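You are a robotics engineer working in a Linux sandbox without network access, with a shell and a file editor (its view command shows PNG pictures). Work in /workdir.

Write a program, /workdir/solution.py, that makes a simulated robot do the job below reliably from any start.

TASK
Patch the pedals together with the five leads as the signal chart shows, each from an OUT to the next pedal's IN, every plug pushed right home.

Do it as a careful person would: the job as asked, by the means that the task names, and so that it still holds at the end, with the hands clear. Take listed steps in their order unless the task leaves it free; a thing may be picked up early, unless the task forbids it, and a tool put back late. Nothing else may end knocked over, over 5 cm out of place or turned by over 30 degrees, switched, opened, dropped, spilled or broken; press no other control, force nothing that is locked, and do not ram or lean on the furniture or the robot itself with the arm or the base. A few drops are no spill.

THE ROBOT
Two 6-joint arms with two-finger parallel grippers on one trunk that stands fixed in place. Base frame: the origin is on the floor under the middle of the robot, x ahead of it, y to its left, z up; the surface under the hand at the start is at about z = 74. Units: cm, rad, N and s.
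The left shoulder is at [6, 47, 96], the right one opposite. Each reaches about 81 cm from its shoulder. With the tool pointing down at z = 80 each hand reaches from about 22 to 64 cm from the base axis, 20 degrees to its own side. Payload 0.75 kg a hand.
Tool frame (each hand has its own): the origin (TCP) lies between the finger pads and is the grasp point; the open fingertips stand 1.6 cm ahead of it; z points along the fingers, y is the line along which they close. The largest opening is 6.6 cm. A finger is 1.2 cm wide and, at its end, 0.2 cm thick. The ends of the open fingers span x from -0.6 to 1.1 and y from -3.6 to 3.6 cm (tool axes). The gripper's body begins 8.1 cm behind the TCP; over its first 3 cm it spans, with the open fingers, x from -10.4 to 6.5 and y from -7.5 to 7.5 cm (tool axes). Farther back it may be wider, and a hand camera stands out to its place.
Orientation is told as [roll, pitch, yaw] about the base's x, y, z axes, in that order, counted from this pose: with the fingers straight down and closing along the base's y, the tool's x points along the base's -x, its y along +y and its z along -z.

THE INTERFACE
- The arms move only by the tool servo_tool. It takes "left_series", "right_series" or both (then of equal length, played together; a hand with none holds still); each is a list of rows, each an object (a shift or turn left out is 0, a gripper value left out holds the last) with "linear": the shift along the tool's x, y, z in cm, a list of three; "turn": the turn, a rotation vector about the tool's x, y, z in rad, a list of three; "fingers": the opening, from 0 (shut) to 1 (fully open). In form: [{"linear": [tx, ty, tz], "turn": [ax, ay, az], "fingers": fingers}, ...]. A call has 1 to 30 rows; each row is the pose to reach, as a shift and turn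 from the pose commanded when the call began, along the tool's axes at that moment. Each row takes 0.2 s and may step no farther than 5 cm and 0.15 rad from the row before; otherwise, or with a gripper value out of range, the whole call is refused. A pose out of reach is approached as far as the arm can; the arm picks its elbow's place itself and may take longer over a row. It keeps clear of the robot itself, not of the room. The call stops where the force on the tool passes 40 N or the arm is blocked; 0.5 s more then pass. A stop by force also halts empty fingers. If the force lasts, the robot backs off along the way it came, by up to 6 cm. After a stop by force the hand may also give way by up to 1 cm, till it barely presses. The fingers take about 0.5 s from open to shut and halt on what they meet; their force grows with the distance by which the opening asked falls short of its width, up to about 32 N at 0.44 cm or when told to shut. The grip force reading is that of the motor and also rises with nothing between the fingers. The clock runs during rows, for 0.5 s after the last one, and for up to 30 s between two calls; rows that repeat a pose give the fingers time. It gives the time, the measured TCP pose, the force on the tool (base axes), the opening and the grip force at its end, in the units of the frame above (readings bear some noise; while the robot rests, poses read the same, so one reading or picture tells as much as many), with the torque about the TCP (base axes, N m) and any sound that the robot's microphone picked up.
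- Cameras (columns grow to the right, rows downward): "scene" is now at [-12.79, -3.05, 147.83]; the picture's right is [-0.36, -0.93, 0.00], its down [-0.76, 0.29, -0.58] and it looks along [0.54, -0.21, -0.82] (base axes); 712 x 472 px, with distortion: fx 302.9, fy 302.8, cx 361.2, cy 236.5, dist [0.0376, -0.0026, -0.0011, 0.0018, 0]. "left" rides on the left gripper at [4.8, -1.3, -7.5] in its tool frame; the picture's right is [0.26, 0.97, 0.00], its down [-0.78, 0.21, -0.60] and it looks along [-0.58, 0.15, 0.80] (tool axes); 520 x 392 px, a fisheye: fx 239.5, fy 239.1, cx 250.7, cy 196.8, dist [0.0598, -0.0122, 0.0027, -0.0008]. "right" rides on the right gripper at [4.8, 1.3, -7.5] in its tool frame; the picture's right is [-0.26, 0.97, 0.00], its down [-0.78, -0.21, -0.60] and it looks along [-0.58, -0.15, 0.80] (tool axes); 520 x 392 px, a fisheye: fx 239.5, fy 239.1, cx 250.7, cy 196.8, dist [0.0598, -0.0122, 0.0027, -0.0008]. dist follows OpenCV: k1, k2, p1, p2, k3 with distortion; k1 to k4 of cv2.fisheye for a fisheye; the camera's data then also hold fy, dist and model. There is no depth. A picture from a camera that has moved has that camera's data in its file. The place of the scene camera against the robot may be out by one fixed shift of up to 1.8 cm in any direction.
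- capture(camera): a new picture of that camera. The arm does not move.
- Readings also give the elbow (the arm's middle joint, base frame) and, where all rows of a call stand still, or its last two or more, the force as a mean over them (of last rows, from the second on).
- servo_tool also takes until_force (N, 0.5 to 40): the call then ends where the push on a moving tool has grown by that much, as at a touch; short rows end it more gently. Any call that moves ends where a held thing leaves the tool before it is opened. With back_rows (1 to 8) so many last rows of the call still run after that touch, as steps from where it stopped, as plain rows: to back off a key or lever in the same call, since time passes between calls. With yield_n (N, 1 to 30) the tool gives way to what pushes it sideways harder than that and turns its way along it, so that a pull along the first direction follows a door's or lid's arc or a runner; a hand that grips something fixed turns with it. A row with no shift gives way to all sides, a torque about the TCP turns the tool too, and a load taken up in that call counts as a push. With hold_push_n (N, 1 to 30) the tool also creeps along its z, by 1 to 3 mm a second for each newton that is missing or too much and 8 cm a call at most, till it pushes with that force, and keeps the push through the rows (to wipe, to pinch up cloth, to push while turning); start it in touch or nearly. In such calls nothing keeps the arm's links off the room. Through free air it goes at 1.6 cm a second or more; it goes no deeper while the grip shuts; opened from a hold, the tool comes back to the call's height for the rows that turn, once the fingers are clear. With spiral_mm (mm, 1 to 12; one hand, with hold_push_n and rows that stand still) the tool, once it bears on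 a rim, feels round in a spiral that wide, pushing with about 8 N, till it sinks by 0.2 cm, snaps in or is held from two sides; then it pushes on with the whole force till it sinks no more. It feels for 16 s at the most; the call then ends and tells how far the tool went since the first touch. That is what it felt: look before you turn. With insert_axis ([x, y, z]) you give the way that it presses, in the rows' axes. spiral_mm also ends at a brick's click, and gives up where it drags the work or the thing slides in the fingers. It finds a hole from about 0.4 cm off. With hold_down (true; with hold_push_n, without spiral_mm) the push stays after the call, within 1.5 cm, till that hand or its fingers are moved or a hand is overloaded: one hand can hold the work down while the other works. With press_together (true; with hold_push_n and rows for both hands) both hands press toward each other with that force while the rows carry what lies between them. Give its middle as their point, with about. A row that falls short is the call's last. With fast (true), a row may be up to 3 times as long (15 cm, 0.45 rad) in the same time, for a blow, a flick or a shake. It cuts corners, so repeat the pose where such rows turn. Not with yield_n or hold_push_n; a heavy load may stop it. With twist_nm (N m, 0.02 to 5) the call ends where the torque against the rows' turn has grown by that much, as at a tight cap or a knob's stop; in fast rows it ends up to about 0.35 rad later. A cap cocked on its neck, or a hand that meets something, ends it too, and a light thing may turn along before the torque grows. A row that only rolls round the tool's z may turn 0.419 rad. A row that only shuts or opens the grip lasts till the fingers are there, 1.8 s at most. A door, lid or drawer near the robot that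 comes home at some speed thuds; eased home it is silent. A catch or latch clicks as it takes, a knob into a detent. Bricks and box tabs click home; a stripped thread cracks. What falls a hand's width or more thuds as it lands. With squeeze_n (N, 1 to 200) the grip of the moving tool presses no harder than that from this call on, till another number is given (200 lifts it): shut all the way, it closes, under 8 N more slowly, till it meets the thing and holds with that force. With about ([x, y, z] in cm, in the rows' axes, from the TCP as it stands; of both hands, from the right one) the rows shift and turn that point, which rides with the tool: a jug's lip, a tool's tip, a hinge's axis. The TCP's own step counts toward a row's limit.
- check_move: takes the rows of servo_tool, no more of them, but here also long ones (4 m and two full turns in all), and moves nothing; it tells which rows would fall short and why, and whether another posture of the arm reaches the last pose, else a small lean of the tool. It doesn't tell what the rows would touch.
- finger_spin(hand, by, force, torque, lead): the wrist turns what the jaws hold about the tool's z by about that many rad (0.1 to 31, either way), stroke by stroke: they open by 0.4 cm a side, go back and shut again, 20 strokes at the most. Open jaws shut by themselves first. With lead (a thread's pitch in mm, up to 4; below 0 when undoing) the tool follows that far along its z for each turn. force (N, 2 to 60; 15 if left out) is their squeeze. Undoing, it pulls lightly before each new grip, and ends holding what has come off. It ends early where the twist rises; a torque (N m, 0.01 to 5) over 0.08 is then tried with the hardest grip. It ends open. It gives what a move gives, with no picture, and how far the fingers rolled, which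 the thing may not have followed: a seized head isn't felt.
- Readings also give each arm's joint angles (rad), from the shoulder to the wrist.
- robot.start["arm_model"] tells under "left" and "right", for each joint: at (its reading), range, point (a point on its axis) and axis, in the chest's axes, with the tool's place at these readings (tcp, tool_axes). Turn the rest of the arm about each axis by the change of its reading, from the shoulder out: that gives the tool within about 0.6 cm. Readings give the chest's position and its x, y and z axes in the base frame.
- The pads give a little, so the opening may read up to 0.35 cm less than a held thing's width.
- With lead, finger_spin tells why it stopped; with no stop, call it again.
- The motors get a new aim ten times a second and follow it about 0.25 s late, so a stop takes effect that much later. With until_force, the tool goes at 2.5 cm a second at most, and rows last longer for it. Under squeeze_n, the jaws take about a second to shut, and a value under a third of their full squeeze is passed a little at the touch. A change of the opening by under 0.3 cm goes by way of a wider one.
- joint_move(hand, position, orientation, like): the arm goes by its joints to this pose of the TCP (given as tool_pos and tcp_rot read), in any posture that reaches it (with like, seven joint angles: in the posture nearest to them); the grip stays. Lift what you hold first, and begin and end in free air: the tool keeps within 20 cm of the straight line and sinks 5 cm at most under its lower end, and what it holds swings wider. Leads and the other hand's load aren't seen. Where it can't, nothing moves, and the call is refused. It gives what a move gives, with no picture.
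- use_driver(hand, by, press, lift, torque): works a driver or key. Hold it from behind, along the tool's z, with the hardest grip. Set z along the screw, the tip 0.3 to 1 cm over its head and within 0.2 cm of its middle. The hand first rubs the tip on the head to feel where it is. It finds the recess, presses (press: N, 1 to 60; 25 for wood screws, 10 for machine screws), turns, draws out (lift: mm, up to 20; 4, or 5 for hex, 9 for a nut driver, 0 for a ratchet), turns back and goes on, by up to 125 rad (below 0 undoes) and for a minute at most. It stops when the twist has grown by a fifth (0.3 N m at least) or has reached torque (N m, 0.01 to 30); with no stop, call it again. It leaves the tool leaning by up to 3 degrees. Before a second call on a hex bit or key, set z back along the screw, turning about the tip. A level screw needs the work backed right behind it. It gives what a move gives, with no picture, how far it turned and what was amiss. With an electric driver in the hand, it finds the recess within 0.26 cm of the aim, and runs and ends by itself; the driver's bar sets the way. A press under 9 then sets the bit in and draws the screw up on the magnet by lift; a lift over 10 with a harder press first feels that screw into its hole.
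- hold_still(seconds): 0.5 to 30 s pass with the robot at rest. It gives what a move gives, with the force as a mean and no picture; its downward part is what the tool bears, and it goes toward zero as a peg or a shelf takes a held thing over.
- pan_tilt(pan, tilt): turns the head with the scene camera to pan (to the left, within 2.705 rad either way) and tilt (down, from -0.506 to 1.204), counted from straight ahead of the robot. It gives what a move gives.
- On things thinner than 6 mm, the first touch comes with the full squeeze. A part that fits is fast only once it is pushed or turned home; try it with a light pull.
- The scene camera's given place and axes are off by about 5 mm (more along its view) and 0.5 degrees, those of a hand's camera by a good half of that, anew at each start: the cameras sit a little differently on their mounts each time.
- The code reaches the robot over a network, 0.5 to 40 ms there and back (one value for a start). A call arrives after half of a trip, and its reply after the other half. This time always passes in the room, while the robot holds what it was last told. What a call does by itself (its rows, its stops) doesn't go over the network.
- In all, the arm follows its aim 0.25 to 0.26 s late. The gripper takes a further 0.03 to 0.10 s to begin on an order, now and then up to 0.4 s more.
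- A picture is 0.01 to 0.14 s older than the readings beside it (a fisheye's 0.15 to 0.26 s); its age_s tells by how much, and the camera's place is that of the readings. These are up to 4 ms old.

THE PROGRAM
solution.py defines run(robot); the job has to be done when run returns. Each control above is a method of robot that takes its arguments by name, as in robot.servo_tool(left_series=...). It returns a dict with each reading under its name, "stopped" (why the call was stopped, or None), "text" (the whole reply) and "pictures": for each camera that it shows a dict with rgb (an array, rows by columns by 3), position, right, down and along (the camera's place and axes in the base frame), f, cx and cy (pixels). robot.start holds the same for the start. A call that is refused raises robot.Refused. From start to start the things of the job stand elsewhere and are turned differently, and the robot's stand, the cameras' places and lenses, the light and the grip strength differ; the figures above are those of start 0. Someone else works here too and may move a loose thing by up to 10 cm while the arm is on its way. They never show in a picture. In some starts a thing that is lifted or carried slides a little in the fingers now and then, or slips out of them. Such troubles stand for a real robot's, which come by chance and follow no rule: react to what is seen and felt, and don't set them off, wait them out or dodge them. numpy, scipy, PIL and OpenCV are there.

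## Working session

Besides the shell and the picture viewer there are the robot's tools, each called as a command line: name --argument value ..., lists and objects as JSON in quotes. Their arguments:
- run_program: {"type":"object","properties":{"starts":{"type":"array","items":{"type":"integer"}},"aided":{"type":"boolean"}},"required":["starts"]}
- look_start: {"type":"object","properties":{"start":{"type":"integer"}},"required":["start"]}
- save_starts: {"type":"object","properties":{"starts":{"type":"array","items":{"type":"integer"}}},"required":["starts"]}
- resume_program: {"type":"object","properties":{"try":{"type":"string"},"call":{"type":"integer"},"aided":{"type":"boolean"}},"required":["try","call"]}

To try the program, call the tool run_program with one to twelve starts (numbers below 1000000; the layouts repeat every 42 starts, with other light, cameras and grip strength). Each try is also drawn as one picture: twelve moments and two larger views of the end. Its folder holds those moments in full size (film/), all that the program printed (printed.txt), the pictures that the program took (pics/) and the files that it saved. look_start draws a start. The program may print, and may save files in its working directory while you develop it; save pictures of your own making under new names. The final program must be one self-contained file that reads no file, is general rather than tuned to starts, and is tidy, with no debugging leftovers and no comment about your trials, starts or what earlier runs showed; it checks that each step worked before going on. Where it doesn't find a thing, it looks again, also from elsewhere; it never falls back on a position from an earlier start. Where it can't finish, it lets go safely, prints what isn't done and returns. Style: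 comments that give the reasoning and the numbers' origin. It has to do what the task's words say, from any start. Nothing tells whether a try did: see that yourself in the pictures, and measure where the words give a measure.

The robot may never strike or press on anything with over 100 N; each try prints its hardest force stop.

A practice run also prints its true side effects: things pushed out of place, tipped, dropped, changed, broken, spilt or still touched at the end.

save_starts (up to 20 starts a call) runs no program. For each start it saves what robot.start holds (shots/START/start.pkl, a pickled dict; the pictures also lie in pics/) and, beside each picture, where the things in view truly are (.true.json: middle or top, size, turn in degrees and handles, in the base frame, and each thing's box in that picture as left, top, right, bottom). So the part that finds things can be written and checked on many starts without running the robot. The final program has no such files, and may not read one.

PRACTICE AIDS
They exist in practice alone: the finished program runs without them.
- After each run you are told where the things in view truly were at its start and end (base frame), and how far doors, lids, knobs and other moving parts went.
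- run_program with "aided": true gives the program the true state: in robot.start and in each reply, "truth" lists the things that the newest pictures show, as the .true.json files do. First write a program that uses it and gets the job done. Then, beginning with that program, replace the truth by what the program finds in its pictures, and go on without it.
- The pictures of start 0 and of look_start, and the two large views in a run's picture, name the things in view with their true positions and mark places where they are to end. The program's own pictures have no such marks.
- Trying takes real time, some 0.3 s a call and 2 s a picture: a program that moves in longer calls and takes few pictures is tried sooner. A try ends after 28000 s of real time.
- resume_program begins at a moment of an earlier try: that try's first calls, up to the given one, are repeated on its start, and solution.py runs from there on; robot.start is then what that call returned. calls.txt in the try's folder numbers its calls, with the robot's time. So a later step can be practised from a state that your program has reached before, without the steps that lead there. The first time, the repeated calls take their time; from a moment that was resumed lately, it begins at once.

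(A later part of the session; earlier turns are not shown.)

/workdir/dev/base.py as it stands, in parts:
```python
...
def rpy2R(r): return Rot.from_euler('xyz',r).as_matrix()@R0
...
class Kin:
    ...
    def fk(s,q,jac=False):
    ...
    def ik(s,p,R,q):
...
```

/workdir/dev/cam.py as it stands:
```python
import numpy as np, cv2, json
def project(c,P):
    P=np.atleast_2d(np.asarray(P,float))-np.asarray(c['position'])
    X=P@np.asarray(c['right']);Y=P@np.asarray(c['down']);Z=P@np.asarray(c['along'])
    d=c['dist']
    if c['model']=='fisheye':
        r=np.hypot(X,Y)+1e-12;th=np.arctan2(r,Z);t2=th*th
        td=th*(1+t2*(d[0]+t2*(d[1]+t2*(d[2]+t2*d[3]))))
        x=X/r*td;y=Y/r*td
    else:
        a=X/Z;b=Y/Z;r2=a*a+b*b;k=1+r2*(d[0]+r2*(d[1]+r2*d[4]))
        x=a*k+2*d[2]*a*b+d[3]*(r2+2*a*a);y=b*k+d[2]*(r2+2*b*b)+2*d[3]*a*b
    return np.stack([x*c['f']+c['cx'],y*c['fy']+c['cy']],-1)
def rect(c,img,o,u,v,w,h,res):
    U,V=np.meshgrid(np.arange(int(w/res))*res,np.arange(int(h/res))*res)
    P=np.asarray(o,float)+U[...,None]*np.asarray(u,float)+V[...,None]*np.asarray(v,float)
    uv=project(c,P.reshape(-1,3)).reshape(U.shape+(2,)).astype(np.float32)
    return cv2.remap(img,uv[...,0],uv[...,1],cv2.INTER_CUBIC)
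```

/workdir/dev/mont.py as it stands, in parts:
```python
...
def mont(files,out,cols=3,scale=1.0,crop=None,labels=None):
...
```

run_program --starts '[0,8,13,35]' --aided true

```text
start 0: the program ran to its end; ended at 69 s after 82 calls; force stops 0; side effects: none; picture: runs/007_start0/film.png
truly, at the start (base frame, cm): red patch lead middle [23.9, 21.6, 74.3]; red plug middle [35.6, 24.2, 74.6], turned -91.0 degrees; red plug middle [35.8, 18.9, 74.6], turned -89.0 degrees; yellow patch lead middle [20.6, 17.3, 74.5]; yellow plug middle [32.0, 13.3, 74.7], turned -120.0 degrees; yellow plug middle [29.3, 9.2, 74.6], turned -122.0 degrees; blue patch lead middle [21.8, -3.4, 74.3]; blue plug middle [33.2, 0.5, 74.6], turned -83.0 degrees; blue plug middle [33.8, -4.6, 74.6], turned -83.0 degrees; white patch lead middle [24.0, -15.9, 74.3]; white plug middle [35.2, -11.5, 74.6], turned -81.0 degrees; white plug middle [36.0, -16.7, 74.6], turned -81.0 degrees; green patch lead middle [23.9, -31.3, 74.3]; green plug middle [32.7, -23.0, 74.6], turned -59.0 degrees; green plug middle [35.4, -27.5, 74.6], turned -59.0 degrees; pedalboard middle [48.4, -2.1, 78.5], turned -90.0 degrees
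truly, at the end (base frame, cm): red patch lead middle [23.9, 21.6, 74.3]; red plug middle [35.6, 24.2, 74.6], turned -91.0 degrees; red plug middle [35.8, 18.9, 74.6], turned -89.0 degrees; yellow patch lead middle [20.6, 17.3, 74.5]; yellow plug middle [32.0, 13.3, 74.7], turned -120.0 degrees; yellow plug middle [29.3, 9.2, 74.6], turned -122.0 degrees; blue patch lead middle [21.8, -3.4, 74.3]; blue plug middle [33.2, 0.5, 74.6], turned -83.0 degrees; blue plug middle [33.8, -4.6, 74.6], turned -83.0 degrees; white patch lead middle [24.0, -15.9, 74.3]; white plug middle [35.2, -11.5, 74.6], turned -81.0 degrees; white plug middle [36.0, -16.7, 74.6], turned -81.0 degrees; green patch lead middle [23.9, -31.3, 74.3]; green plug middle [32.7, -23.0, 74.6], turned -59.0 degrees; green plug middle [35.4, -27.5, 74.6], turned -59.0 degrees; signal chart middle [65.4, -10.5, 86.3], turned -90.0 degrees
 0.11  0.05 -0.19] rot [-0.3  0.3 -0.4] F [9.4, 6.2, -4.1] open 6.6 0.1 None [] 0.9
57 capture right 1.6
58 right t 50.3 cmd [ 35.6  -16.35  80.  ] err [ 0.01 -0.14  0.43] rot [ 0.3 -0.4 -0.2] F [-7.9, -11.9, 1.7] open 6.6 0.0 None [] 1.3
59 capture right 1.5
60 right t 51.2 cmd [ 35.62 -15.49  79.39] err [-0.02 -0.3   0.4 ] rot [-0.2  0.1  0.2] F [-8.6, -10.6, 3.5] open 6.6 0.1 None [] 0.8
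61 right t 52.2 cmd [ 36.06 -16.45  79.8 ] err [-0.07  0.25 -0.11] rot [-0.2  0.2 -0.2] F [5.5, 7.8, -1.8] open 6.6 0.0 None [] 1.2
62 capture right 1.6
63 right t 53.1 cmd [ 34.66 -16.67  79.2 ] err [ 0.09 -0.13 -0.73] rot [-1.   0.6 -0.4] F [9.6, 11.2, -6.0] open 6.6 0.0 None [] 0.8
64 right t 54.1 cmd [ 35.73 -16.16  80.02] err [-0.13 -0.27 -0.18] rot [-0.1  0.2 -0.1] F [-5.9, -8.8, -2.0] open 6.6 0.1 None [] 0.8
65 right t 55.0 cmd [ 34.7  -14.89  80.77] err [-0.05 -0.18 -0.04] rot [-0.3 -0.1  0.2] F [-7.2, -10.8, -0.8] open 6.6 0.1 None [] 0.9
66 capture right 1.6
67 right t 56.0 cmd [ 35.48 -16.35  79.52] err [0.18 0.43 0.67] rot [ 0.4 -0.4 -0.2] F [1.6, 5.2, 3.9] open 6.6 0.1 None [] 1.0
68 right t 57.3 cmd [ 39.6  -16.35  81.5 ] err [ 0.15  0.08 -0.01] rot [ 0.1  0.3 -0.3] F [7.1, 7.6, -0.3] open 6.6 0.0 None [] 1.4
69 capture right 2.2
70 right t 58.9 cmd [35.6  -6.85 80.  ] err [ 0.2  -0.15  0.44] rot [ 0.3 -0.4 -0.2] F [-9.2, -15.3, 1.8] open 6.6 0.0 None [] 1.4
71 capture right 1.8
72 right t 59.8 cmd [36.34 -7.02 79.13] err [0.24 0.47 0.83] rot [ 0.7 -0.3  0.3] F [2.1, 5.6, 5.4] open 6.6 0.1 None [] 0.7
73 right t 60.8 cmd [36.1  -7.09 80.35] err [-0.07  0.1   0.25] rot [ 0.1 -0.4 -0.1] F [-9.9, -13.1, 1.2] open 6.6 0.0 None [] 0.9
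74 capture right 1.6
75 right t 61.7 cmd [35.19 -6.07 78.58] err [ 0.06 -0.22  0.39] rot [-0.  -0.  -0.4] F [-7.4, -14.8, 4.1] open 6.6 0.2 None [] 0.9
76 right t 62.7 cmd [35.23 -7.13 80.06] err [-0.08 -0.01 -1.08] rot [-0.9  0.2 -0.1] F [8.2, 16.3, -6.6] open 6.6 0.1 None [] 0.9
77 right t 63.7 cmd [36.68 -6.15 80.31] err [-0.07  0.1   0.38] rot [ 0.4 -0.3 -0.2] F [-10.2, -15.1, 2.2] open 6.6 0.1 None [] 1.7
78 capture right 1.6
79 right t 64.7 cmd [35.18 -6.39 80.04] err [-0.06 -0.22 -1.19] rot [-1.4  0.9 -0.2] F [9.7, 16.2, -6.6] open 6.6 0.1 None [] 0.9
80 right t 66.0 cmd [39.6  -6.85 81.5 ] err [-0.06 -0.15 -1.12] rot [-0.9  0.9 -0.3] F [9.5, 16.7, -4.8] open 6.6 0.0 None [] 1.4
81 capture right 1.8
82 right t 69.3 cmd [ 36. -40.  99.] err [-0.14  0.09 -0.82] rot [0.3 1.2 0.1] F [-1.7, 0.5, -10.0] open 6.6 0.0 None [] 2.8

start 8: the program ran to its end; ended at 70 s after 82 calls; force stops 0; side effects: none; picture: runs/007_start8/film.png
truly, at the start (base frame, cm): red patch lead middle [47.5, 38.7, 74.3]; red plug middle [58.2, 44.4, 74.6], turned -75.0 degrees; red plug middle [59.6, 39.3, 74.6], turned -75.0 degrees; yellow patch lead middle [35.5, 25.6, 74.3]; yellow plug middle [47.3, 23.1, 74.6], turned -114.0 degrees; yellow plug middle [45.1, 18.4, 74.6], turned -114.0 degrees; blue patch lead middle [31.4, 12.2, 74.3]; blue plug middle [43.4, 10.6, 74.6], turned -110.0 degrees; blue plug middle [41.6, 5.7, 74.6], turned -110.0 degrees; white patch lead middle [35.5, -11.7, 74.3]; white plug middle [46.2, -6.1, 74.6], turned -75.0 degrees; white plug middle [47.6, -11.1, 74.6], turned -74.0 degrees; green patch lead middle [33.0, -26.7, 74.3]; green plug middle [42.0, -18.7, 74.6], turned -61.0 degrees; green plug middle [44.6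, -23.3, 74.6], turned -60.0 degrees; pedalboard middle [60.1, 4.3, 78.5], turned -88.0 degrees
truly, at the end (base frame, cm): red patch lead middle [47.5, 38.7, 74.3]; red plug middle [58.2, 44.4, 74.6], turned -75.0 degrees; red plug middle [59.6, 39.3, 74.6], turned -75.0 degrees; yellow patch lead middle [35.5, 25.6, 74.3]; yellow plug middle [47.3, 23.1, 74.6], turned -114.0 degrees; yellow plug middle [45.1, 18.4, 74.6], turned -114.0 degrees; blue patch lead middle [31.4, 12.2, 74.3]; blue plug middle [43.4, 10.6, 74.6], turned -110.0 degrees; blue plug middle [41.6, 5.7, 74.6], turned -110.0 degrees; white patch lead middle [35.5, -11.7, 74.3]; white plug middle [46.2, -6.1, 74.6], turned -75.0 degrees; white plug middle [47.6, -11.1, 74.6], turned -74.0 degrees; green patch lead middle [33.0, -26.7, 74.3]; green plug middle [42.0, -18.7, 74.6], turned -61.0 degrees; green plug middle [44.6, -23.3, 74.6], turned -60.0 degrees; valve holder middle [46.5, -75.4, 75.3], turned -90.0 degrees
 1.4 -0.2] F [14.4, 11.1, -6.6] open 6.61 0.0 None [] 1.2
57 capture right 1.5
58 right t 50.3 cmd [ 47.81 -10.39  80.  ] err [ 0.01 -0.11  0.3 ] rot [ 0.4 -0.3 -0.2] F [-14.3, -13.7, 0.5] open 6.61 0.1 None [] 1.1
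59 capture right 1.6
60 right t 51.2 cmd [47.82 -9.53 79.39] err [-0.02 -0.24  0.27] rot [-0.1  0.2  0.2] F [-11.9, -13.3, 3.3] open 6.61 0.0 None [] 0.9
61 right t 52.1 cmd [ 48.27 -10.49  79.8 ] err [-0.05  0.05 -0.44] rot [-0.1  0.6 -0.1] F [10.5, 11.5, -0.5] open 6.61 0.1 None [] 1.4
62 capture right 1.5
63 right t 53.2 cmd [ 46.87 -10.71  79.2 ] err [-0.16 -0.33 -1.31] rot [-0.6  1.1 -0.4] F [12.7, 12.9, -5.4] open 6.61 0.1 None [] 1.1
64 right t 54.1 cmd [ 47.93 -10.19  80.02] err [ 0.02 -0.07  0.39] rot [ 0.6 -0.   0.1] F [-13.6, -15.4, 1.4] open 6.61 0.1 None [] 0.9
65 right t 55.1 cmd [46.91 -8.92 80.77] err [ 0.05 -0.17  0.38] rot [0.3 0.  0.4] F [-14.4, -16.3, 0.8] open 6.61 0.1 None [] 1.1
66 capture right 1.6
67 right t 56.0 cmd [ 47.69 -10.38  79.52] err [0.11 0.37 0.74] rot [ 0.8 -0.2  0. ] F [4.6, 5.5, 3.6] open 6.61 0.1 None [] 1.0
68 right t 57.4 cmd [ 51.8  -10.25  81.5 ] err [-0.19 -0.18 -1.04] rot [-0.3  1.2  0.1] F [10.5, 10.4, -2.2] open 6.61 0.0 None [] 1.2
69 capture right 2.3
70 right t 58.9 cmd [47.47 -0.89 80.  ] err [0.01 0.07 0.44] rot [ 0.2 -0.3 -0.2] F [-18.6, -25.4, 1.7] open 6.61 0.0 None [] 1.2
71 capture right 1.6
72 right t 59.9 cmd [48.22 -1.07 79.13] err [-0.55 -0.17 -1.73] rot [-1.4  1.6  0.4] F [18.8, 25.9, -5.1] open 6.61 0.1 None [] 0.9
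73 right t 60.8 cmd [47.97 -1.13 80.35] err [-0.13  0.16  0.44] rot [ 0.2 -0.2  0.1] F [-20.9, -25.1, 0.8] open 6.61 0.1 None [] 1.0
74 capture right 1.7
75 right t 61.8 cmd [47.06 -0.11 78.58] err [ 0.1  -0.11  0.43] rot [-0.   0.5 -0.1] F [-16.9, -22.9, 2.2] open 6.61 0.1 None [] 0.9
76 right t 62.7 cmd [47.1  -1.17 80.06] err [-0.25 -0.21 -1.8 ] rot [-1.1  1.2 -0. ] F [20.2, 27.2, -5.7] open 6.61 0.1 None [] 1.0
77 right t 63.6 cmd [48.56 -0.2  80.31] err [-0.24 -0.11  0.48] rot [ 0.8 -0.4  0.3] F [-18.0, -21.7, 0.5] open 6.61 0.0 None [] 1.6
78 capture right 1.8
79 right t 64.6 cmd [47.05 -0.43 80.04] err [-0.44 -0.57 -1.77] rot [-1.2  1.   0. ] F [20.7, 26.8, -5.5] open 6.61 0.0 None [] 0.9
80 right t 66.0 cmd [51.47 -0.75 81.5 ] err [-0.51 -0.62 -1.81] rot [-1.1  1.3  0.1] F [19.4, 25.6, -5.9] open 6.61 0.1 None [] 1.2
81 capture right 1.7
82 right t 69.7 cmd [ 36. -40.  99.] err [ 0.18 -0.2  -0.44] rot [ 1.  -0.2  0.4] F [11.9, 3.9, 1.6] open 6.61 0.1 None [] 3.7

start 13: the program ran to its end; ended at 68 s after 82 calls; force stops 0; side effects: none; picture: runs/007_start13/film.png
truly, at the start (base frame, cm): red patch lead middle [24.4, 17.5, 74.3]; red plug middle [32.9, 26.1, 74.6], turned -57.0 degrees; red plug middle [35.7, 21.8, 74.6], turned -57.0 degrees; yellow patch lead middle [19.1, 5.1, 74.5]; yellow plug middle [29.7, 11.1, 74.6], turned -73.0 degrees; yellow plug middle [31.0, 6.0, 74.6], turned -73.0 degrees; blue patch lead middle [22.3, -1.2, 74.5]; blue plug middle [34.1, -1.4, 74.6], turned -104.0 degrees; blue plug middle [33.5, -6.6, 74.6], turned -105.0 degrees; white patch lead middle [22.3, -18.0, 74.3]; white plug middle [34.0, -15.4, 74.6], turned -88.0 degrees; white plug middle [34.2, -20.6, 74.6], turned -88.0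 degrees; green patch lead middle [13.2, -22.8, 74.2]; green plug middle [25.2, -22.0, 74.6], turned -98.0 degrees; green plug middle [24.5, -27.2, 74.6], turned -98.0 degrees; pedalboard middle [50.3, 0.9, 78.5], turned -91.0 degrees
truly, at the end (base frame, cm): red patch lead middle [24.4, 17.5, 74.3]; red plug middle [32.9, 26.1, 74.6], turned -57.0 degrees; red plug middle [35.7, 21.8, 74.6], turned -57.0 degrees; yellow patch lead middle [19.1, 5.1, 74.5]; yellow plug middle [29.7, 11.1, 74.6], turned -73.0 degrees; yellow plug middle [31.0, 6.0, 74.6], turned -73.0 degrees; blue patch lead middle [22.3, -1.2, 74.5]; blue plug middle [34.1, -1.4, 74.6], turned -104.0 degrees; blue plug middle [33.5, -6.6, 74.6], turned -105.0 degrees; white patch lead middle [22.3, -18.0, 74.3]; white plug middle [34.0, -15.4, 74.6], turned -88.0 degrees; white plug middle [34.2, -20.6, 74.6], turned -88.0 degrees; green patch lead middle [13.2, -22.8, 74.2]; green plug middle [25.2, -22.0, 74.6], turned -98.0 degrees; green plug middle [24.5, -27.2, 74.6], turned -98.0 degrees
rot [-0.3  0.7 -0.2] F [9.9, 9.4, -4.6] open 6.63 0.0 None [] 1.5
57 capture right 1.6
58 right t 49.3 cmd [ 37.25 -13.12  80.  ] err [ 0.05 -0.13  0.44] rot [ 0.3 -0.3 -0.1] F [-8.4, -13.2, 2.1] open 6.63 0.0 None [] 1.5
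59 capture right 1.6
60 right t 50.2 cmd [ 37.27 -12.27  79.39] err [-0.02 -0.31  0.29] rot [-0.1 -0.1 -0.1] F [-8.0, -11.8, 3.8] open 6.63 0.0 None [] 0.8
61 right t 51.2 cmd [ 37.72 -13.22  79.8 ] err [-0.08  0.22 -0.2 ] rot [-0.1  0.4 -0. ] F [5.9, 8.6, -0.9] open 6.63 0.0 None [] 1.3
62 capture right 1.6
63 right t 52.1 cmd [ 36.32 -13.45  79.2 ] err [ 0.07 -0.25 -0.89] rot [-0.9  0.7 -0.4] F [9.6, 12.4, -6.8] open 6.63 0.0 None [] 0.9
64 right t 53.1 cmd [ 37.38 -12.93  80.02] err [-0.02 -0.12  0.08] rot [0.  0.1 0.1] F [-7.5, -10.9, 0.5] open 6.63 0.1 None [] 1.0
65 right t 54.0 cmd [ 36.36 -11.66  80.77] err [ 0.08 -0.04  0.41] rot [ 0.1 -0.3  0.3] F [-7.8, -13.2, 1.1] open 6.63 0.1 None [] 1.0
66 capture right 1.7
67 right t 55.0 cmd [ 37.13 -13.12  79.52] err [0.2  0.61 0.78] rot [ 0.8 -0.6  0.1] F [2.3, 4.0, 5.9] open 6.63 0.0 None [] 1.1
68 right t 56.3 cmd [ 41.25 -13.19  81.5 ] err [ 0.16  0.   -0.02] rot [-0.1  0.2 -0.3] F [6.9, 7.0, -0.6] open 6.63 0.0 None [] 1.3
69 capture right 2.2
70 right t 57.9 cmd [37.42 -3.63 80.  ] err [-0.04 -0.21  0.31] rot [ 0.3 -0.5 -0. ] F [-9.9, -17.0, 1.9] open 6.63 0.1 None [] 1.5
71 capture right 1.5
72 right t 58.8 cmd [38.16 -3.8  79.13] err [0.02 0.41 0.6 ] rot [ 0.4 -0.2  0.4] F [3.9, 5.9, 3.9] open 6.63 0.1 None [] 0.8
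73 right t 59.7 cmd [37.92 -3.86 80.35] err [-0.19  0.07  0.36] rot [ 0.2 -0.3  0. ] F [-11.0, -16.9, 0.8] open 6.63 0.2 None [] 0.9
74 capture right 1.6
75 right t 60.7 cmd [37.01 -2.84 78.58] err [ 0.   -0.13  0.34] rot [-0.   0.2 -0.3] F [-8.6, -16.6, 4.1] open 6.63 0.1 None [] 1.0
76 right t 61.6 cmd [37.05 -3.9  80.06] err [-0.15 -0.08 -1.41] rot [-1.1  0.3  0. ] F [9.9, 17.6, -7.5] open 6.63 0.2 None [] 0.9
77 right t 62.6 cmd [38.5  -2.93 80.31] err [-0.18 -0.08  0.38] rot [ 0.2 -0.5  0.5] F [-11.6, -18.3, 1.6] open 6.63 0.0 None [] 1.6
78 capture right 1.7
79 right t 63.6 cmd [36.99 -3.16 80.04] err [-0.1  -0.45 -1.31] rot [-1.4  1.  -0.3] F [11.4, 19.0, -5.4] open 6.63 0.0 None [] 1.0
80 right t 64.9 cmd [41.42 -3.7  81.5 ] err [-0.02 -0.28 -1.3 ] rot [-1.2  0.6 -0.3] F [10.2, 18.8, -4.7] open 6.63 0.2 None [] 1.3
81 capture right 1.8
82 right t 68.4 cmd [ 36. -40.  99.] err [-0.16  0.12 -0.93] rot [ 0.3  1.4 -0. ] F [-1.4, 0.9, -9.5] open 6.63 0.1 None [] 3.1

start 35: the program ran to its end; ended at 68 s after 82 calls; force stops 0; side effects: none; picture: runs/007_start35/film.png
truly, at the start (base frame, cm): red patch lead middle [27.6, 30.0, 74.3]; red plug middle [39.7, 30.5, 74.6], turned -100.0 degrees; red plug middle [38.8, 25.4, 74.6], turned -100.0 degrees; yellow patch lead middle [34.1, 11.6, 74.3]; yellow plug middle [44.7, 17.5, 74.6], turned -73.0 degrees; yellow plug middle [46.1, 12.5, 74.6], turned -73.0 degrees; blue patch lead middle [32.9, -1.3, 74.3]; blue plug middle [42.9, 5.6, 74.6], turned -68.0 degrees; blue plug middle [44.9, 0.7, 74.6], turned -68.0 degrees; white patch lead middle [35.2, -9.9, 74.3]; white plug middle [47.1, -8.0, 74.6], turned -93.0 degrees; white plug middle [46.9, -13.2, 74.6], turned -93.0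 degrees; green patch lead middle [35.9, -30.0, 74.3]; green plug middle [45.0, -22.2, 74.6], turned -61.0 degrees; green plug middle [47.5, -26.7, 74.6], turned -61.0 degrees; pedalboard middle [59.5, 3.6, 78.5], turned -89.0 degrees
truly, at the end (base frame, cm): red patch lead middle [27.6, 30.0, 74.3]; red plug middle [39.7, 30.5, 74.6], turned -100.0 degrees; red plug middle [38.8, 25.4, 74.6], turned -100.0 degrees; yellow patch lead middle [34.1, 11.6, 74.3]; yellow plug middle [44.7, 17.5, 74.6], turned -73.0 degrees; yellow plug middle [46.1, 12.5, 74.6], turned -73.0 degrees; blue patch lead middle [32.9, -1.3, 74.3]; blue plug middle [42.9, 5.6, 74.6], turned -68.0 degrees; blue plug middle [44.9, 0.7, 74.6], turned -68.0 degrees; white patch lead middle [35.2, -9.9, 74.3]; white plug middle [47.1, -8.0, 74.6], turned -93.0 degrees; white plug middle [46.9, -13.2, 74.6], turned -93.0 degrees; green patch lead middle [35.9, -30.0, 74.3]; green plug middle [45.0, -22.2, 74.6], turned -61.0 degrees; green plug middle [47.5, -26.7, 74.6], turned -61.0 degrees
-0.4  1.2 -0.3] F [9.8, 6.6, -4.6] open 6.61 0.1 None [] 1.0
57 capture right 1.6
58 right t 49.1 cmd [ 46.95 -10.87  80.  ] err [-0.08  0.22  0.39] rot [ 0.7 -0.1 -0.2] F [-13.1, -12.7, 1.3] open 6.61 0.1 None [] 1.2
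59 capture right 1.8
60 right t 50.0 cmd [ 46.97 -10.02  79.39] err [ 0.02 -0.02  0.42] rot [-0.  -0.  -0.1] F [-9.0, -9.8, 4.7] open 6.61 0.1 None [] 0.8
61 right t 50.9 cmd [ 47.42 -10.97  79.8 ] err [-0.22  0.19 -0.6 ] rot [-0.1  0.6 -0.1] F [9.3, 10.0, -1.1] open 6.61 0.0 None [] 0.8
62 capture right 1.7
63 right t 51.9 cmd [ 46.01 -11.19  79.2 ] err [-0.22 -0.26 -1.33] rot [-0.8  1.2 -0.5] F [13.3, 12.8, -6.6] open 6.61 0.1 None [] 0.9
64 right t 52.8 cmd [ 47.08 -10.68  80.02] err [ 0.   -0.03  0.44] rot [ 0.6 -0.1  0. ] F [-12.0, -13.2, 1.9] open 6.61 0.1 None [] 0.8
65 right t 53.7 cmd [46.05 -9.41 80.77] err [-0.   -0.11  0.34] rot [ 0.2 -0.1  0.2] F [-12.3, -13.7, 1.4] open 6.61 0.1 None [] 0.9
66 capture right 1.6
67 right t 54.6 cmd [ 46.83 -10.87  79.52] err [0.04 0.34 0.62] rot [ 0.6 -0.3  0. ] F [3.0, 4.5, 4.0] open 6.61 0.1 None [] 1.0
68 right t 55.9 cmd [ 50.95 -10.8   81.5 ] err [ 0.01  0.05 -0.51] rot [-0.1  0.6 -0.1] F [8.7, 7.1, -0.8] open 6.61 0.1 None [] 1.9
69 capture right 1.8
70 right t 57.4 cmd [46.78 -1.37 80.  ] err [0.13 0.05 0.42] rot [ 0.4 -0.1 -0.4] F [-15.9, -21.6, 2.0] open 6.61 0.1 None [] 1.3
71 capture right 1.8
72 right t 58.3 cmd [47.53 -1.54 79.13] err [-0.25  0.1  -0.82] rot [-0.6  0.7  0.2] F [11.4, 16.2, -0.4] open 6.61 0.1 None [] 0.6
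73 right t 59.2 cmd [47.28 -1.61 80.35] err [-0.02  0.22  0.41] rot [ 0.2 -0.2  0.2] F [-16.8, -21.3, 0.9] open 6.61 0.1 None [] 0.7
74 capture right 1.6
75 right t 60.2 cmd [46.37 -0.59 78.58] err [ 0.11 -0.07  0.41] rot [ 0.1  0.5 -0. ] F [-15.7, -20.3, 4.7] open 6.61 0.1 None [] 0.9
76 right t 61.1 cmd [46.41 -1.65 80.06] err [-0.35 -0.15 -1.94] rot [-1.2  1.1  0.1] F [14.6, 17.7, -5.8] open 6.61 0.0 None [] 1.3
77 right t 62.0 cmd [47.87 -0.68 80.31] err [-0.03  0.22  0.06] rot [ 0.1 -0.2 -0.1] F [2.7, 4.3, 1.5] open 6.61 0.0 None [] 0.9
78 capture right 1.6
79 right t 62.9 cmd [46.36 -0.91 80.04] err [-0.22 -0.47 -1.93] rot [-1.3  1.3 -0. ] F [-0.9, -2.6, -5.1] open 6.61 0.0 None [] 1.0
80 right t 64.2 cmd [50.78 -1.3  81.5 ] err [-0.19 -0.33 -2.1 ] rot [-1.2  1.6 -0.4] F [19.0, 24.5, -6.5] open 6.61 0.1 None [] 1.2
81 capture right 1.7
82 right t 67.7 cmd [ 36. -40.  99.] err [ 0.24  0.2  -0.52] rot [ 0.6  0.3 -0. ] F [11.2, 3.5, 0.5] open 6.61 0.0 None [] 3.0
```

```bash
cd /workdir; ls runs; ls -la --time-style=full-iso runs/*/log.pkl
```

```text
002_start1
005_start0
006_start0
007_start0
007_start13
007_start35
007_start8
-rw-r--r-- 1 agent agent  9461770 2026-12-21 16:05:39.530318596 +0000 runs/005_start0/log.pkl
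-rw-r--r-- 1 agent agent  6392775 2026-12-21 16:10:28.402328552 +0000 runs/006_start0/log.pkl
-rw-r--r-- 1 agent agent 19495381 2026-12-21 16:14:57.186337816 +0000 runs/007_start0/log.pkl
-rw-r--r-- 1 agent agent 19491956 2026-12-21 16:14:58.222337851 +0000 runs/007_start13/log.pkl
-rw-r--r-- 1 agent agent 19494910 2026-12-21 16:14:56.718337799 +0000 runs/007_start35/log.pkl
-rw-r--r-- 1 agent agent 19496011 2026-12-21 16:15:01.002337947 +0000 runs/007_start8/log.pkl
```

```bash
cd /workdir; cat > dev/a.py <<'E'
import sys;sys.path.insert(0,'dev')
from base import *
np.set_printoptions(linewidth=200,suppress=True,precision=1)
for s in (0,8,13,35):
  L=pickle.load(open(f'runs/007_start{s}/log.pkl','rb'));st=L[0][2]
  for h in('left','right'):
    K=Kin(st,h);p=np.array(st[h+'_tool_pos']);R=rpy2R(st[h+'_tcp_rot']);q0=np.array(st[h+'_joint angles'])[K.k]
    D=[]
    for n,k,o in L[1:]:
        if h+'_series' not in k: continue
        r=k[h+'_series'][-1];p=p+R@r['linear'];R=R@Rot.from_rotvec(r['turn']).as_matrix()
        q=np.array(o[h+'_joint angles'])[K.k];qc,_=K.ik(p,R,q);J=K.fk(q,True)[2].copy();J[:3]/=100
        tau=J.T@np.r_[o[h+'_force'],o[h+'_moment']]
        D.append((q-q0,qc-q,tau,q));q0=q
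    D=np.array(D)
    if s==8 and h=='right':
        for d in D: print((d[0]*1e3).round(),(d[1]*1e3).round(),d[2].round(2))
    print(s,h)
    for j in range(6):
        a=np.polyfit(D[:,2,j],D[:,1,j],1);res=D[:,1,j]-np.polyval(a,D[:,2,j])
        up=D[:,0,j]>.01;dn=D[:,0,j]<-.01
        print('  j',j,'kp %.0f off %.1f res %.1f'%(1/a[0],a[1]*1e3,res.std()*1e3),' e+ %.1f(%.1f) e- %.1f(%.1f)'%(np.median(D[up,1,j])*1e3,D[up,1,j].std()*1e3,np.median(D[dn,1,j])*1e3,D[dn,1,j].std()*1e3),' t+ %.2f(%.2f) t- %.2f(%.2f)'%(np.median(D[up,2,j]),D[up,2,j].std(),np.median(D[dn,2,j]),D[dn,2,j].std()))
E
python3 dev/a.py
```

```text
0 left
  j 0 kp -956 off 1.0 res 3.0  e+ 3.3(1.7) e- -3.2(2.2)  t+ -0.30(0.66) t- 0.01(0.30)
  j 1 kp -1717 off -1.9 res 12.2  e+ 13.0(2.5) e- -14.6(3.0)  t+ 0.72(1.69) t- 0.77(1.29)
  j 2 kp -498 off 1.4 res 5.0  e+ 8.4(8.8) e- -7.1(3.3)  t+ -3.45(2.55) t- 5.02(0.76)
  j 3 kp 162 off -2.2 res 4.6  e+ 1.7(5.8) e- -3.9(3.2)  t+ 0.18(0.21) t- -0.22(0.27)
  j 4 kp 2539 off -2.4 res 6.6  e+ 2.1(4.8) e- -6.6(3.9)  t+ 2.20(1.57) t- -0.96(1.85)
  j 5 kp -62 off 0.7 res 6.0  e+ 5.5(4.2) e- -3.7(6.4)  t+ 0.03(0.04) t- -0.00(0.06)
0 right
  j 0 kp -547 off 0.2 res 3.2  e+ 2.5(1.9) e- -3.6(2.2)  t+ -0.34(0.57) t- 0.28(0.58)
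  j 1 kp -494 off -2.6 res 14.8  e+ 13.5(2.5) e- -17.6(5.2)  t+ 1.11(1.53) t- 0.08(1.43)
  j 2 kp -499 off 3.0 res 3.9  e+ 11.1(6.7) e- -6.7(2.8)  t+ -3.53(1.97) t- 4.99(0.79)
  j 3 kp 86 off -5.2 res 7.2  e+ 3.4(6.4) e- -9.9(6.0)  t+ 0.19(0.21) t- -0.14(0.29)
  j 4 kp 1007 off -3.8 res 5.2  e+ 1.5(2.7) e- -7.8(3.0)  t+ 1.95(1.93) t- -0.95(1.85)
  j 5 kp 19 off 3.5 res 8.0  e+ 11.6(7.0) e- -3.6(6.1)  t+ 0.03(0.05) t- -0.03(0.04)
8 left
  j 0 kp -1435 off 0.5 res 2.4  e+ 2.2(2.1) e- -1.1(2.1)  t+ -0.05(0.38) t- -0.02(0.30)
  j 1 kp -6637 off -5.9 res 13.8  e+ 9.2(3.3) e- -15.7(2.0)  t+ 0.64(1.73) t- 0.12(0.02)
  j 2 kp -643 off 0.8 res 5.3  e+ 5.6(4.9) e- -5.2(5.0)  t+ -3.03(0.68) t- 3.90(0.89)
  j 3 kp 107 off -3.3 res 5.4  e+ -0.0(3.9) e- -6.4(5.0)  t+ 0.08(0.13) t- -0.11(0.16)
  j 4 kp 3266 off -3.2 res 6.4  e+ 3.9(5.3) e- -7.3(3.1)  t+ 2.15(1.85) t- -1.20(1.45)
  j 5 kp 30 off 1.4 res 5.2  e+ 6.6(4.1) e- -0.4(4.1)  t+ 0.06(0.05) t- -0.03(0.04)
[-761. -766. 1185.   14. -419. -761.] [ 14. -15.   8. -14.  -8.  17.] [ 0.1 -0.2 -4.3  0.1 -2.3 -0. ]
[ 408.  548. -426. -173. -342.  452.] [  7.   8.  -1. -17. -13.  15.] [-0.7  1.8  5.3  0.2  3.4  0. ]
[   2.  162.   78.  -42. -259.   67.] [  5.  11.  13. -21.  -7.  16.] [-0.1 -2.9 -3.  -0.2 -0.9  0. ]
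[ -4.  39. -14. -83.  -1.  12.] [ -2.  11. -10. -10.  -1.   5.] [-0.5  1.   5.2  0.3  3.3 -0. ]
[ -3.   0.  14.  85.  -2. -25.] [  2. -23.   9. -17.   1.  17.] [ 0.1 -0.2 -4.5 -0.2 -2.7  0. ]
[ 31.  -2. -34. -28.  47.  61.] [  3. -12.  -5. -18.   0.  12.] [-1.   3.   3.8  0.2  1.4  0.1]
[-10.  -5.  59.  -3. -56. -12.] [ -5. -29.  15. -13. -13.  -2.] [ 1.2  0.  -5.   0.2 -3.   0.1]
[ -28.   -2.  -70.   99.   25. -150.] [ -3.   0. -15. -13.  11.   5.] [-0.2  3.2  5.   0.1  2.1  0. ]
[ 21.   0.  54. -98. -32. 152.] [ -0.  -8.   4. -13.  -3.  11.] [ 0.2 -1.2 -4.5 -0.2 -2.2  0. ]
[   5.   -2.   32. -342. -174.  283.] [  3. -24.   7. -25.  -1.  17.] [ 1.   1.1 -4.2 -0.3 -2.4  0.1]
[ 143.  143. -348.  348.  363. -178.] [  2.  12. -12.  -2.   8.  -2.] [-0.4  2.4  6.   0.2  3.4 -0. ]
[  5.  25. -24.  17.  -6.  33.] [ 3. 10. -9. -3. -1.  9.] [-1.1  1.5  5.3 -0.1  3.8 -0.1]
[-12.   0.  14. -14. -15. -49.] [  1. -13.   9.  -8.  -5.   4.] [ 0.9 -1.9 -4.7 -0.2 -2.6 -0. ]
[  2. -28. 108.  19. -93. -35.] [  4. -25.   2.  -4.  -0.  -1.] [ 0.6  0.  -4.5 -0.1 -2.9  0. ]
[   7.    8. -112.  -21.  119.   26.] [  3.  14. -12.  -9.   9.   9.] [-1.4  2.   6.   0.2  3.6  0. ]
[ 28.  11. -52.   6.  78.  40.] [  5.  13. -12.  -6.   4.  13.] [-1.1  2.4  6.3  0.   3.8 -0.1]
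[-30.   2.  30.  19. -55. -26.] [ -0.   8.  12. -11.  -9.   4.] [ 0.5 -2.7 -3.  -0.2 -1.1 -0. ]
[  11.    1.   61. -325. -191.  229.] [  2. -17.   2. -17.   2.  14.] [ 0.7 -0.6 -3.7 -0.3 -2.1  0.1]
[ 111.  280. -616.  307.  475. -161.] [-0.  9. -6.  3.  1. -5.] [-1.9  3.5  7.  -0.1  5.8  0. ]
[  -3.    3.  103.  -22. -131.   49.] [ -3. -34.  15. -12. -16.   9.] [ 2.1 -2.4 -6.9  0.1 -5.7  0. ]
[  -7.    4. -133.   43.  154.  -80.] [-4. 10. -5. -0. -1. -1.] [-0.8  4.   7.3  0.2  6.  -0. ]
[ 24.  40. -16. -31. -14.  45.] [  5.   3.   9.  -9. -17.  11.] [-1.6  3.9  6.9  0.2  6.  -0. ]
[-15. -18.  54.  26.  -4. -26.] [  0. -38.  18.  -6.  -8.   2.] [ 1.9 -2.2 -6.8  0.  -6.3 -0. ]
[  -7.  119. -321.    9.  190.  -19.] [  -1.   16. -361.   -2.  280.  -49.] [-0.7  3.6  5.2  0.   5.1  0. ]
[  15. -131.  349.  -16. -223.   35.] [  1. -13. -33.   1.  18.  -4.] [ 1.3 -2.2 -6.9 -0.1 -6.1 -0. ]
[   2.  -28.   70. -258. -173.  132.] [  2.  -5. -44.  -1.  22.  -6.] [ 2.5 -1.1 -6.  -0.1 -5.4  0.1]
[ -702. -1181.  1159.   481.   292.  -869.] [ 20.  -3. -11. -17.  20.  31.] [ 0.4 -0.6 -4.3  0.2 -2.9  0. ]
8 right
  j 0 kp -1806 off 2.4 res 5.1  e+ 2.5(2.4) e- 0.5(8.8)  t+ -0.71(0.99) t- 0.53(0.65)
  j 1 kp 266 off -7.1 res 14.0  e+ 10.9(3.3) e- -14.0(11.7)  t+ 2.35(1.94) t- -0.83(0.91)
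  j 2 kp -331 off -15.7 res 67.3  e+ 8.1(17.2) e- -9.6(98.0)  t+ -4.52(1.23) t- 5.66(0.96)
  j 3 kp 187 off -9.9 res 7.0  e+ -5.8(6.6) e- -11.9(7.0)  t+ 0.02(0.15) t- -0.07(0.19)
  j 4 kp 308 off 10.3 res 52.4  e+ 7.8(86.2) e- -6.2(11.1)  t+ 3.58(2.59) t- -2.34(3.15)
  j 5 kp -237 off 5.6 res 13.7  e+ 11.0(6.8) e- 2.0(17.5)  t+ 0.02(0.05) t- 0.00(0.04)
13 left
  j 0 kp -610 off 1.5 res 3.0  e+ 3.9(2.0) e- -1.6(0.8)  t+ -0.56(0.53) t- -0.13(0.21)
  j 1 kp -624 off -3.9 res 12.1  e+ 11.3(3.4) e- -19.6(1.0)  t+ 0.28(1.70) t- 1.10(1.27)
  j 2 kp -467 off 4.2 res 5.0  e+ 11.4(8.3) e- -6.7(4.7)  t+ -3.25(1.98) t- 4.78(0.77)
  j 3 kp 80 off -5.9 res 5.9  e+ -0.9(4.3) e- -10.6(4.9)  t+ 0.12(0.16) t- -0.21(0.21)
  j 4 kp 1186 off -2.1 res 5.5  e+ 2.9(5.8) e- -5.7(3.1)  t+ 2.20(1.62) t- -0.81(1.59)
  j 5 kp 38 off 3.9 res 6.5  e+ 9.5(5.8) e- 1.1(4.2)  t+ 0.06(0.05) t- -0.02(0.06)
13 right
  j 0 kp -3455 off 0.5 res 3.2  e+ 2.5(2.1) e- -3.1(2.0)  t+ -0.63(0.75) t- 0.14(0.60)
  j 1 kp 3204 off -3.7 res 16.4  e+ 14.0(3.2) e- -24.0(4.2)  t+ 1.14(1.33) t- 0.10(1.13)
  j 2 kp -474 off -0.3 res 5.4  e+ 8.9(9.5) e- -7.2(6.5)  t+ -3.96(3.01) t- 5.15(0.90)
  j 3 kp 356 off -2.6 res 6.3  e+ 4.6(5.3) e- -7.0(3.7)  t+ 0.09(0.21) t- -0.17(0.30)
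  j 4 kp 963 off 0.2 res 5.7  e+ 3.1(5.5) e- -4.9(4.0)  t+ 2.64(1.32) t- -1.33(2.38)
  j 5 kp 28 off 2.4 res 5.1  e+ 4.0(5.1) e- -0.1(4.8)  t+ 0.04(0.06) t- -0.04(0.05)
35 left
  j 0 kp -753 off 0.1 res 2.4  e+ 1.9(1.2) e- -2.4(2.6)  t+ -0.58(0.56) t- 0.21(0.47)
  j 1 kp -1389 off -5.4 res 13.7  e+ 9.3(4.1) e- -11.8(7.0)  t+ 0.69(1.57) t- -0.20(0.82)
  j 2 kp -586 off 2.7 res 4.3  e+ 8.7(3.4) e- -4.3(4.6)  t+ -2.94(0.72) t- 4.16(0.76)
  j 3 kp 276 off -10.0 res 5.6  e+ -5.6(3.6) e- -12.1(5.6)  t+ 0.06(0.14) t- -0.07(0.14)
  j 4 kp 6708 off -4.3 res 4.8  e+ 0.2(4.0) e- -7.5(4.4)  t+ 2.15(2.05) t- -1.23(1.51)
  j 5 kp 26 off 5.4 res 5.8  e+ 9.7(5.8) e- 3.3(4.6)  t+ 0.05(0.05) t- -0.01(0.05)
35 right
  j 0 kp -742 off 0.4 res 2.4  e+ 2.9(2.2) e- -2.2(2.0)  t+ -0.65(0.48) t- 0.41(0.14)
  j 1 kp 798 off -9.4 res 16.3  e+ 7.9(6.2) e- -26.1(8.9)  t+ 1.10(1.65) t- 0.18(1.28)
  j 2 kp -776 off 5.8 res 7.0  e+ 10.3(5.5) e- -1.8(9.4)  t+ -3.74(1.74) t- 4.39(1.99)
  j 3 kp 557 off -8.3 res 5.6  e+ -4.5(3.0) e- -12.8(3.9)  t+ -0.06(0.17) t- -0.03(0.20)
  j 4 kp 22423 off -2.7 res 5.9  e+ 3.4(6.8) e- -4.1(4.2)  t+ 3.04(2.39) t- -1.44(2.57)
  j 5 kp 25 off 3.9 res 5.2  e+ 8.8(4.1) e- -0.9(3.3)  t+ 0.04(0.04) t- 0.00(0.05)
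```

```bash
cd /workdir; cat > dev/a.py <<'E'
import sys;sys.path.insert(0,'dev')
from cam import *;from mont import mont
import pickle
ims=[]
for s in (8,13,35):
  L=pickle.load(open(f'runs/007_start{s}/log.pkl','rb'));st=L[0][2]
  pb=[x for x in st['truth'] if x['name']=='pedalboard'][0]
  c=np.array(pb['centre']);a=np.radians(pb['yaw']+90);u=np.array([np.cos(a),np.sin(a),0]);v=np.array([-u[1],u[0],0])
  P=[(i,h,o['pictures'][h]) for i,(n,k,o) in enumerate(L) if n=='capture' for h in o['pictures'] if h!='scene']
  print([(i,h) for i,h,_ in P])
  for j,y in [(0,23.75),(1,23.75),(5,14.25),(14,-23.75),(18,-14.25),(25,-4.75)]:
    i,h,p=P[j]
    o=c-5.8*u+(y+13)*v;o[2]=83
    ims.append(rect(p,p['rgb'][...,::-1].copy(),o,-v,[0,0,-1],26,9.5,0.04))
mont(ims,'tmp/a.png',3,1)
E
python3 dev/a.py
```

```text
[(6, 'left'), (8, 'left'), (11, 'left'), (15, 'left'), (18, 'left'), (20, 'left'), (23, 'left'), (27, 'left'), (30, 'left'), (32, 'left'), (35, 'left'), (39, 'left'), (42, 'left'), (45, 'right'), (47, 'right'), (50, 'right'), (54, 'right'), (57, 'right'), (59, 'right'), (62, 'right'), (66, 'right'), (69, 'right'), (71, 'right'), (74, 'right'), (78, 'right'), (81, 'right')]
[(6, 'left'), (8, 'left'), (11, 'left'), (15, 'left'), (18, 'left'), (20, 'left'), (23, 'left'), (27, 'left'), (30, 'left'), (32, 'left'), (35, 'left'), (39, 'left'), (42, 'left'), (45, 'right'), (47, 'right'), (50, 'right'), (54, 'right'), (57, 'right'), (59, 'right'), (62, 'right'), (66, 'right'), (69, 'right'), (71, 'right'), (74, 'right'), (78, 'right'), (81, 'right')]
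[(6, 'left'), (8, 'left'), (11, 'left'), (15, 'left'), (18, 'left'), (20, 'left'), (23, 'left'), (27, 'left'), (30, 'left'), (32, 'left'), (35, 'left'), (39, 'left'), (42, 'left'), (45, 'right'), (47, 'right'), (50, 'right'), (54, 'right'), (57, 'right'), (59, 'right'), (62, 'right'), (66, 'right'), (69, 'right'), (71, 'right'), (74, 'right'), (78, 'right'), (81, 'right')]
```

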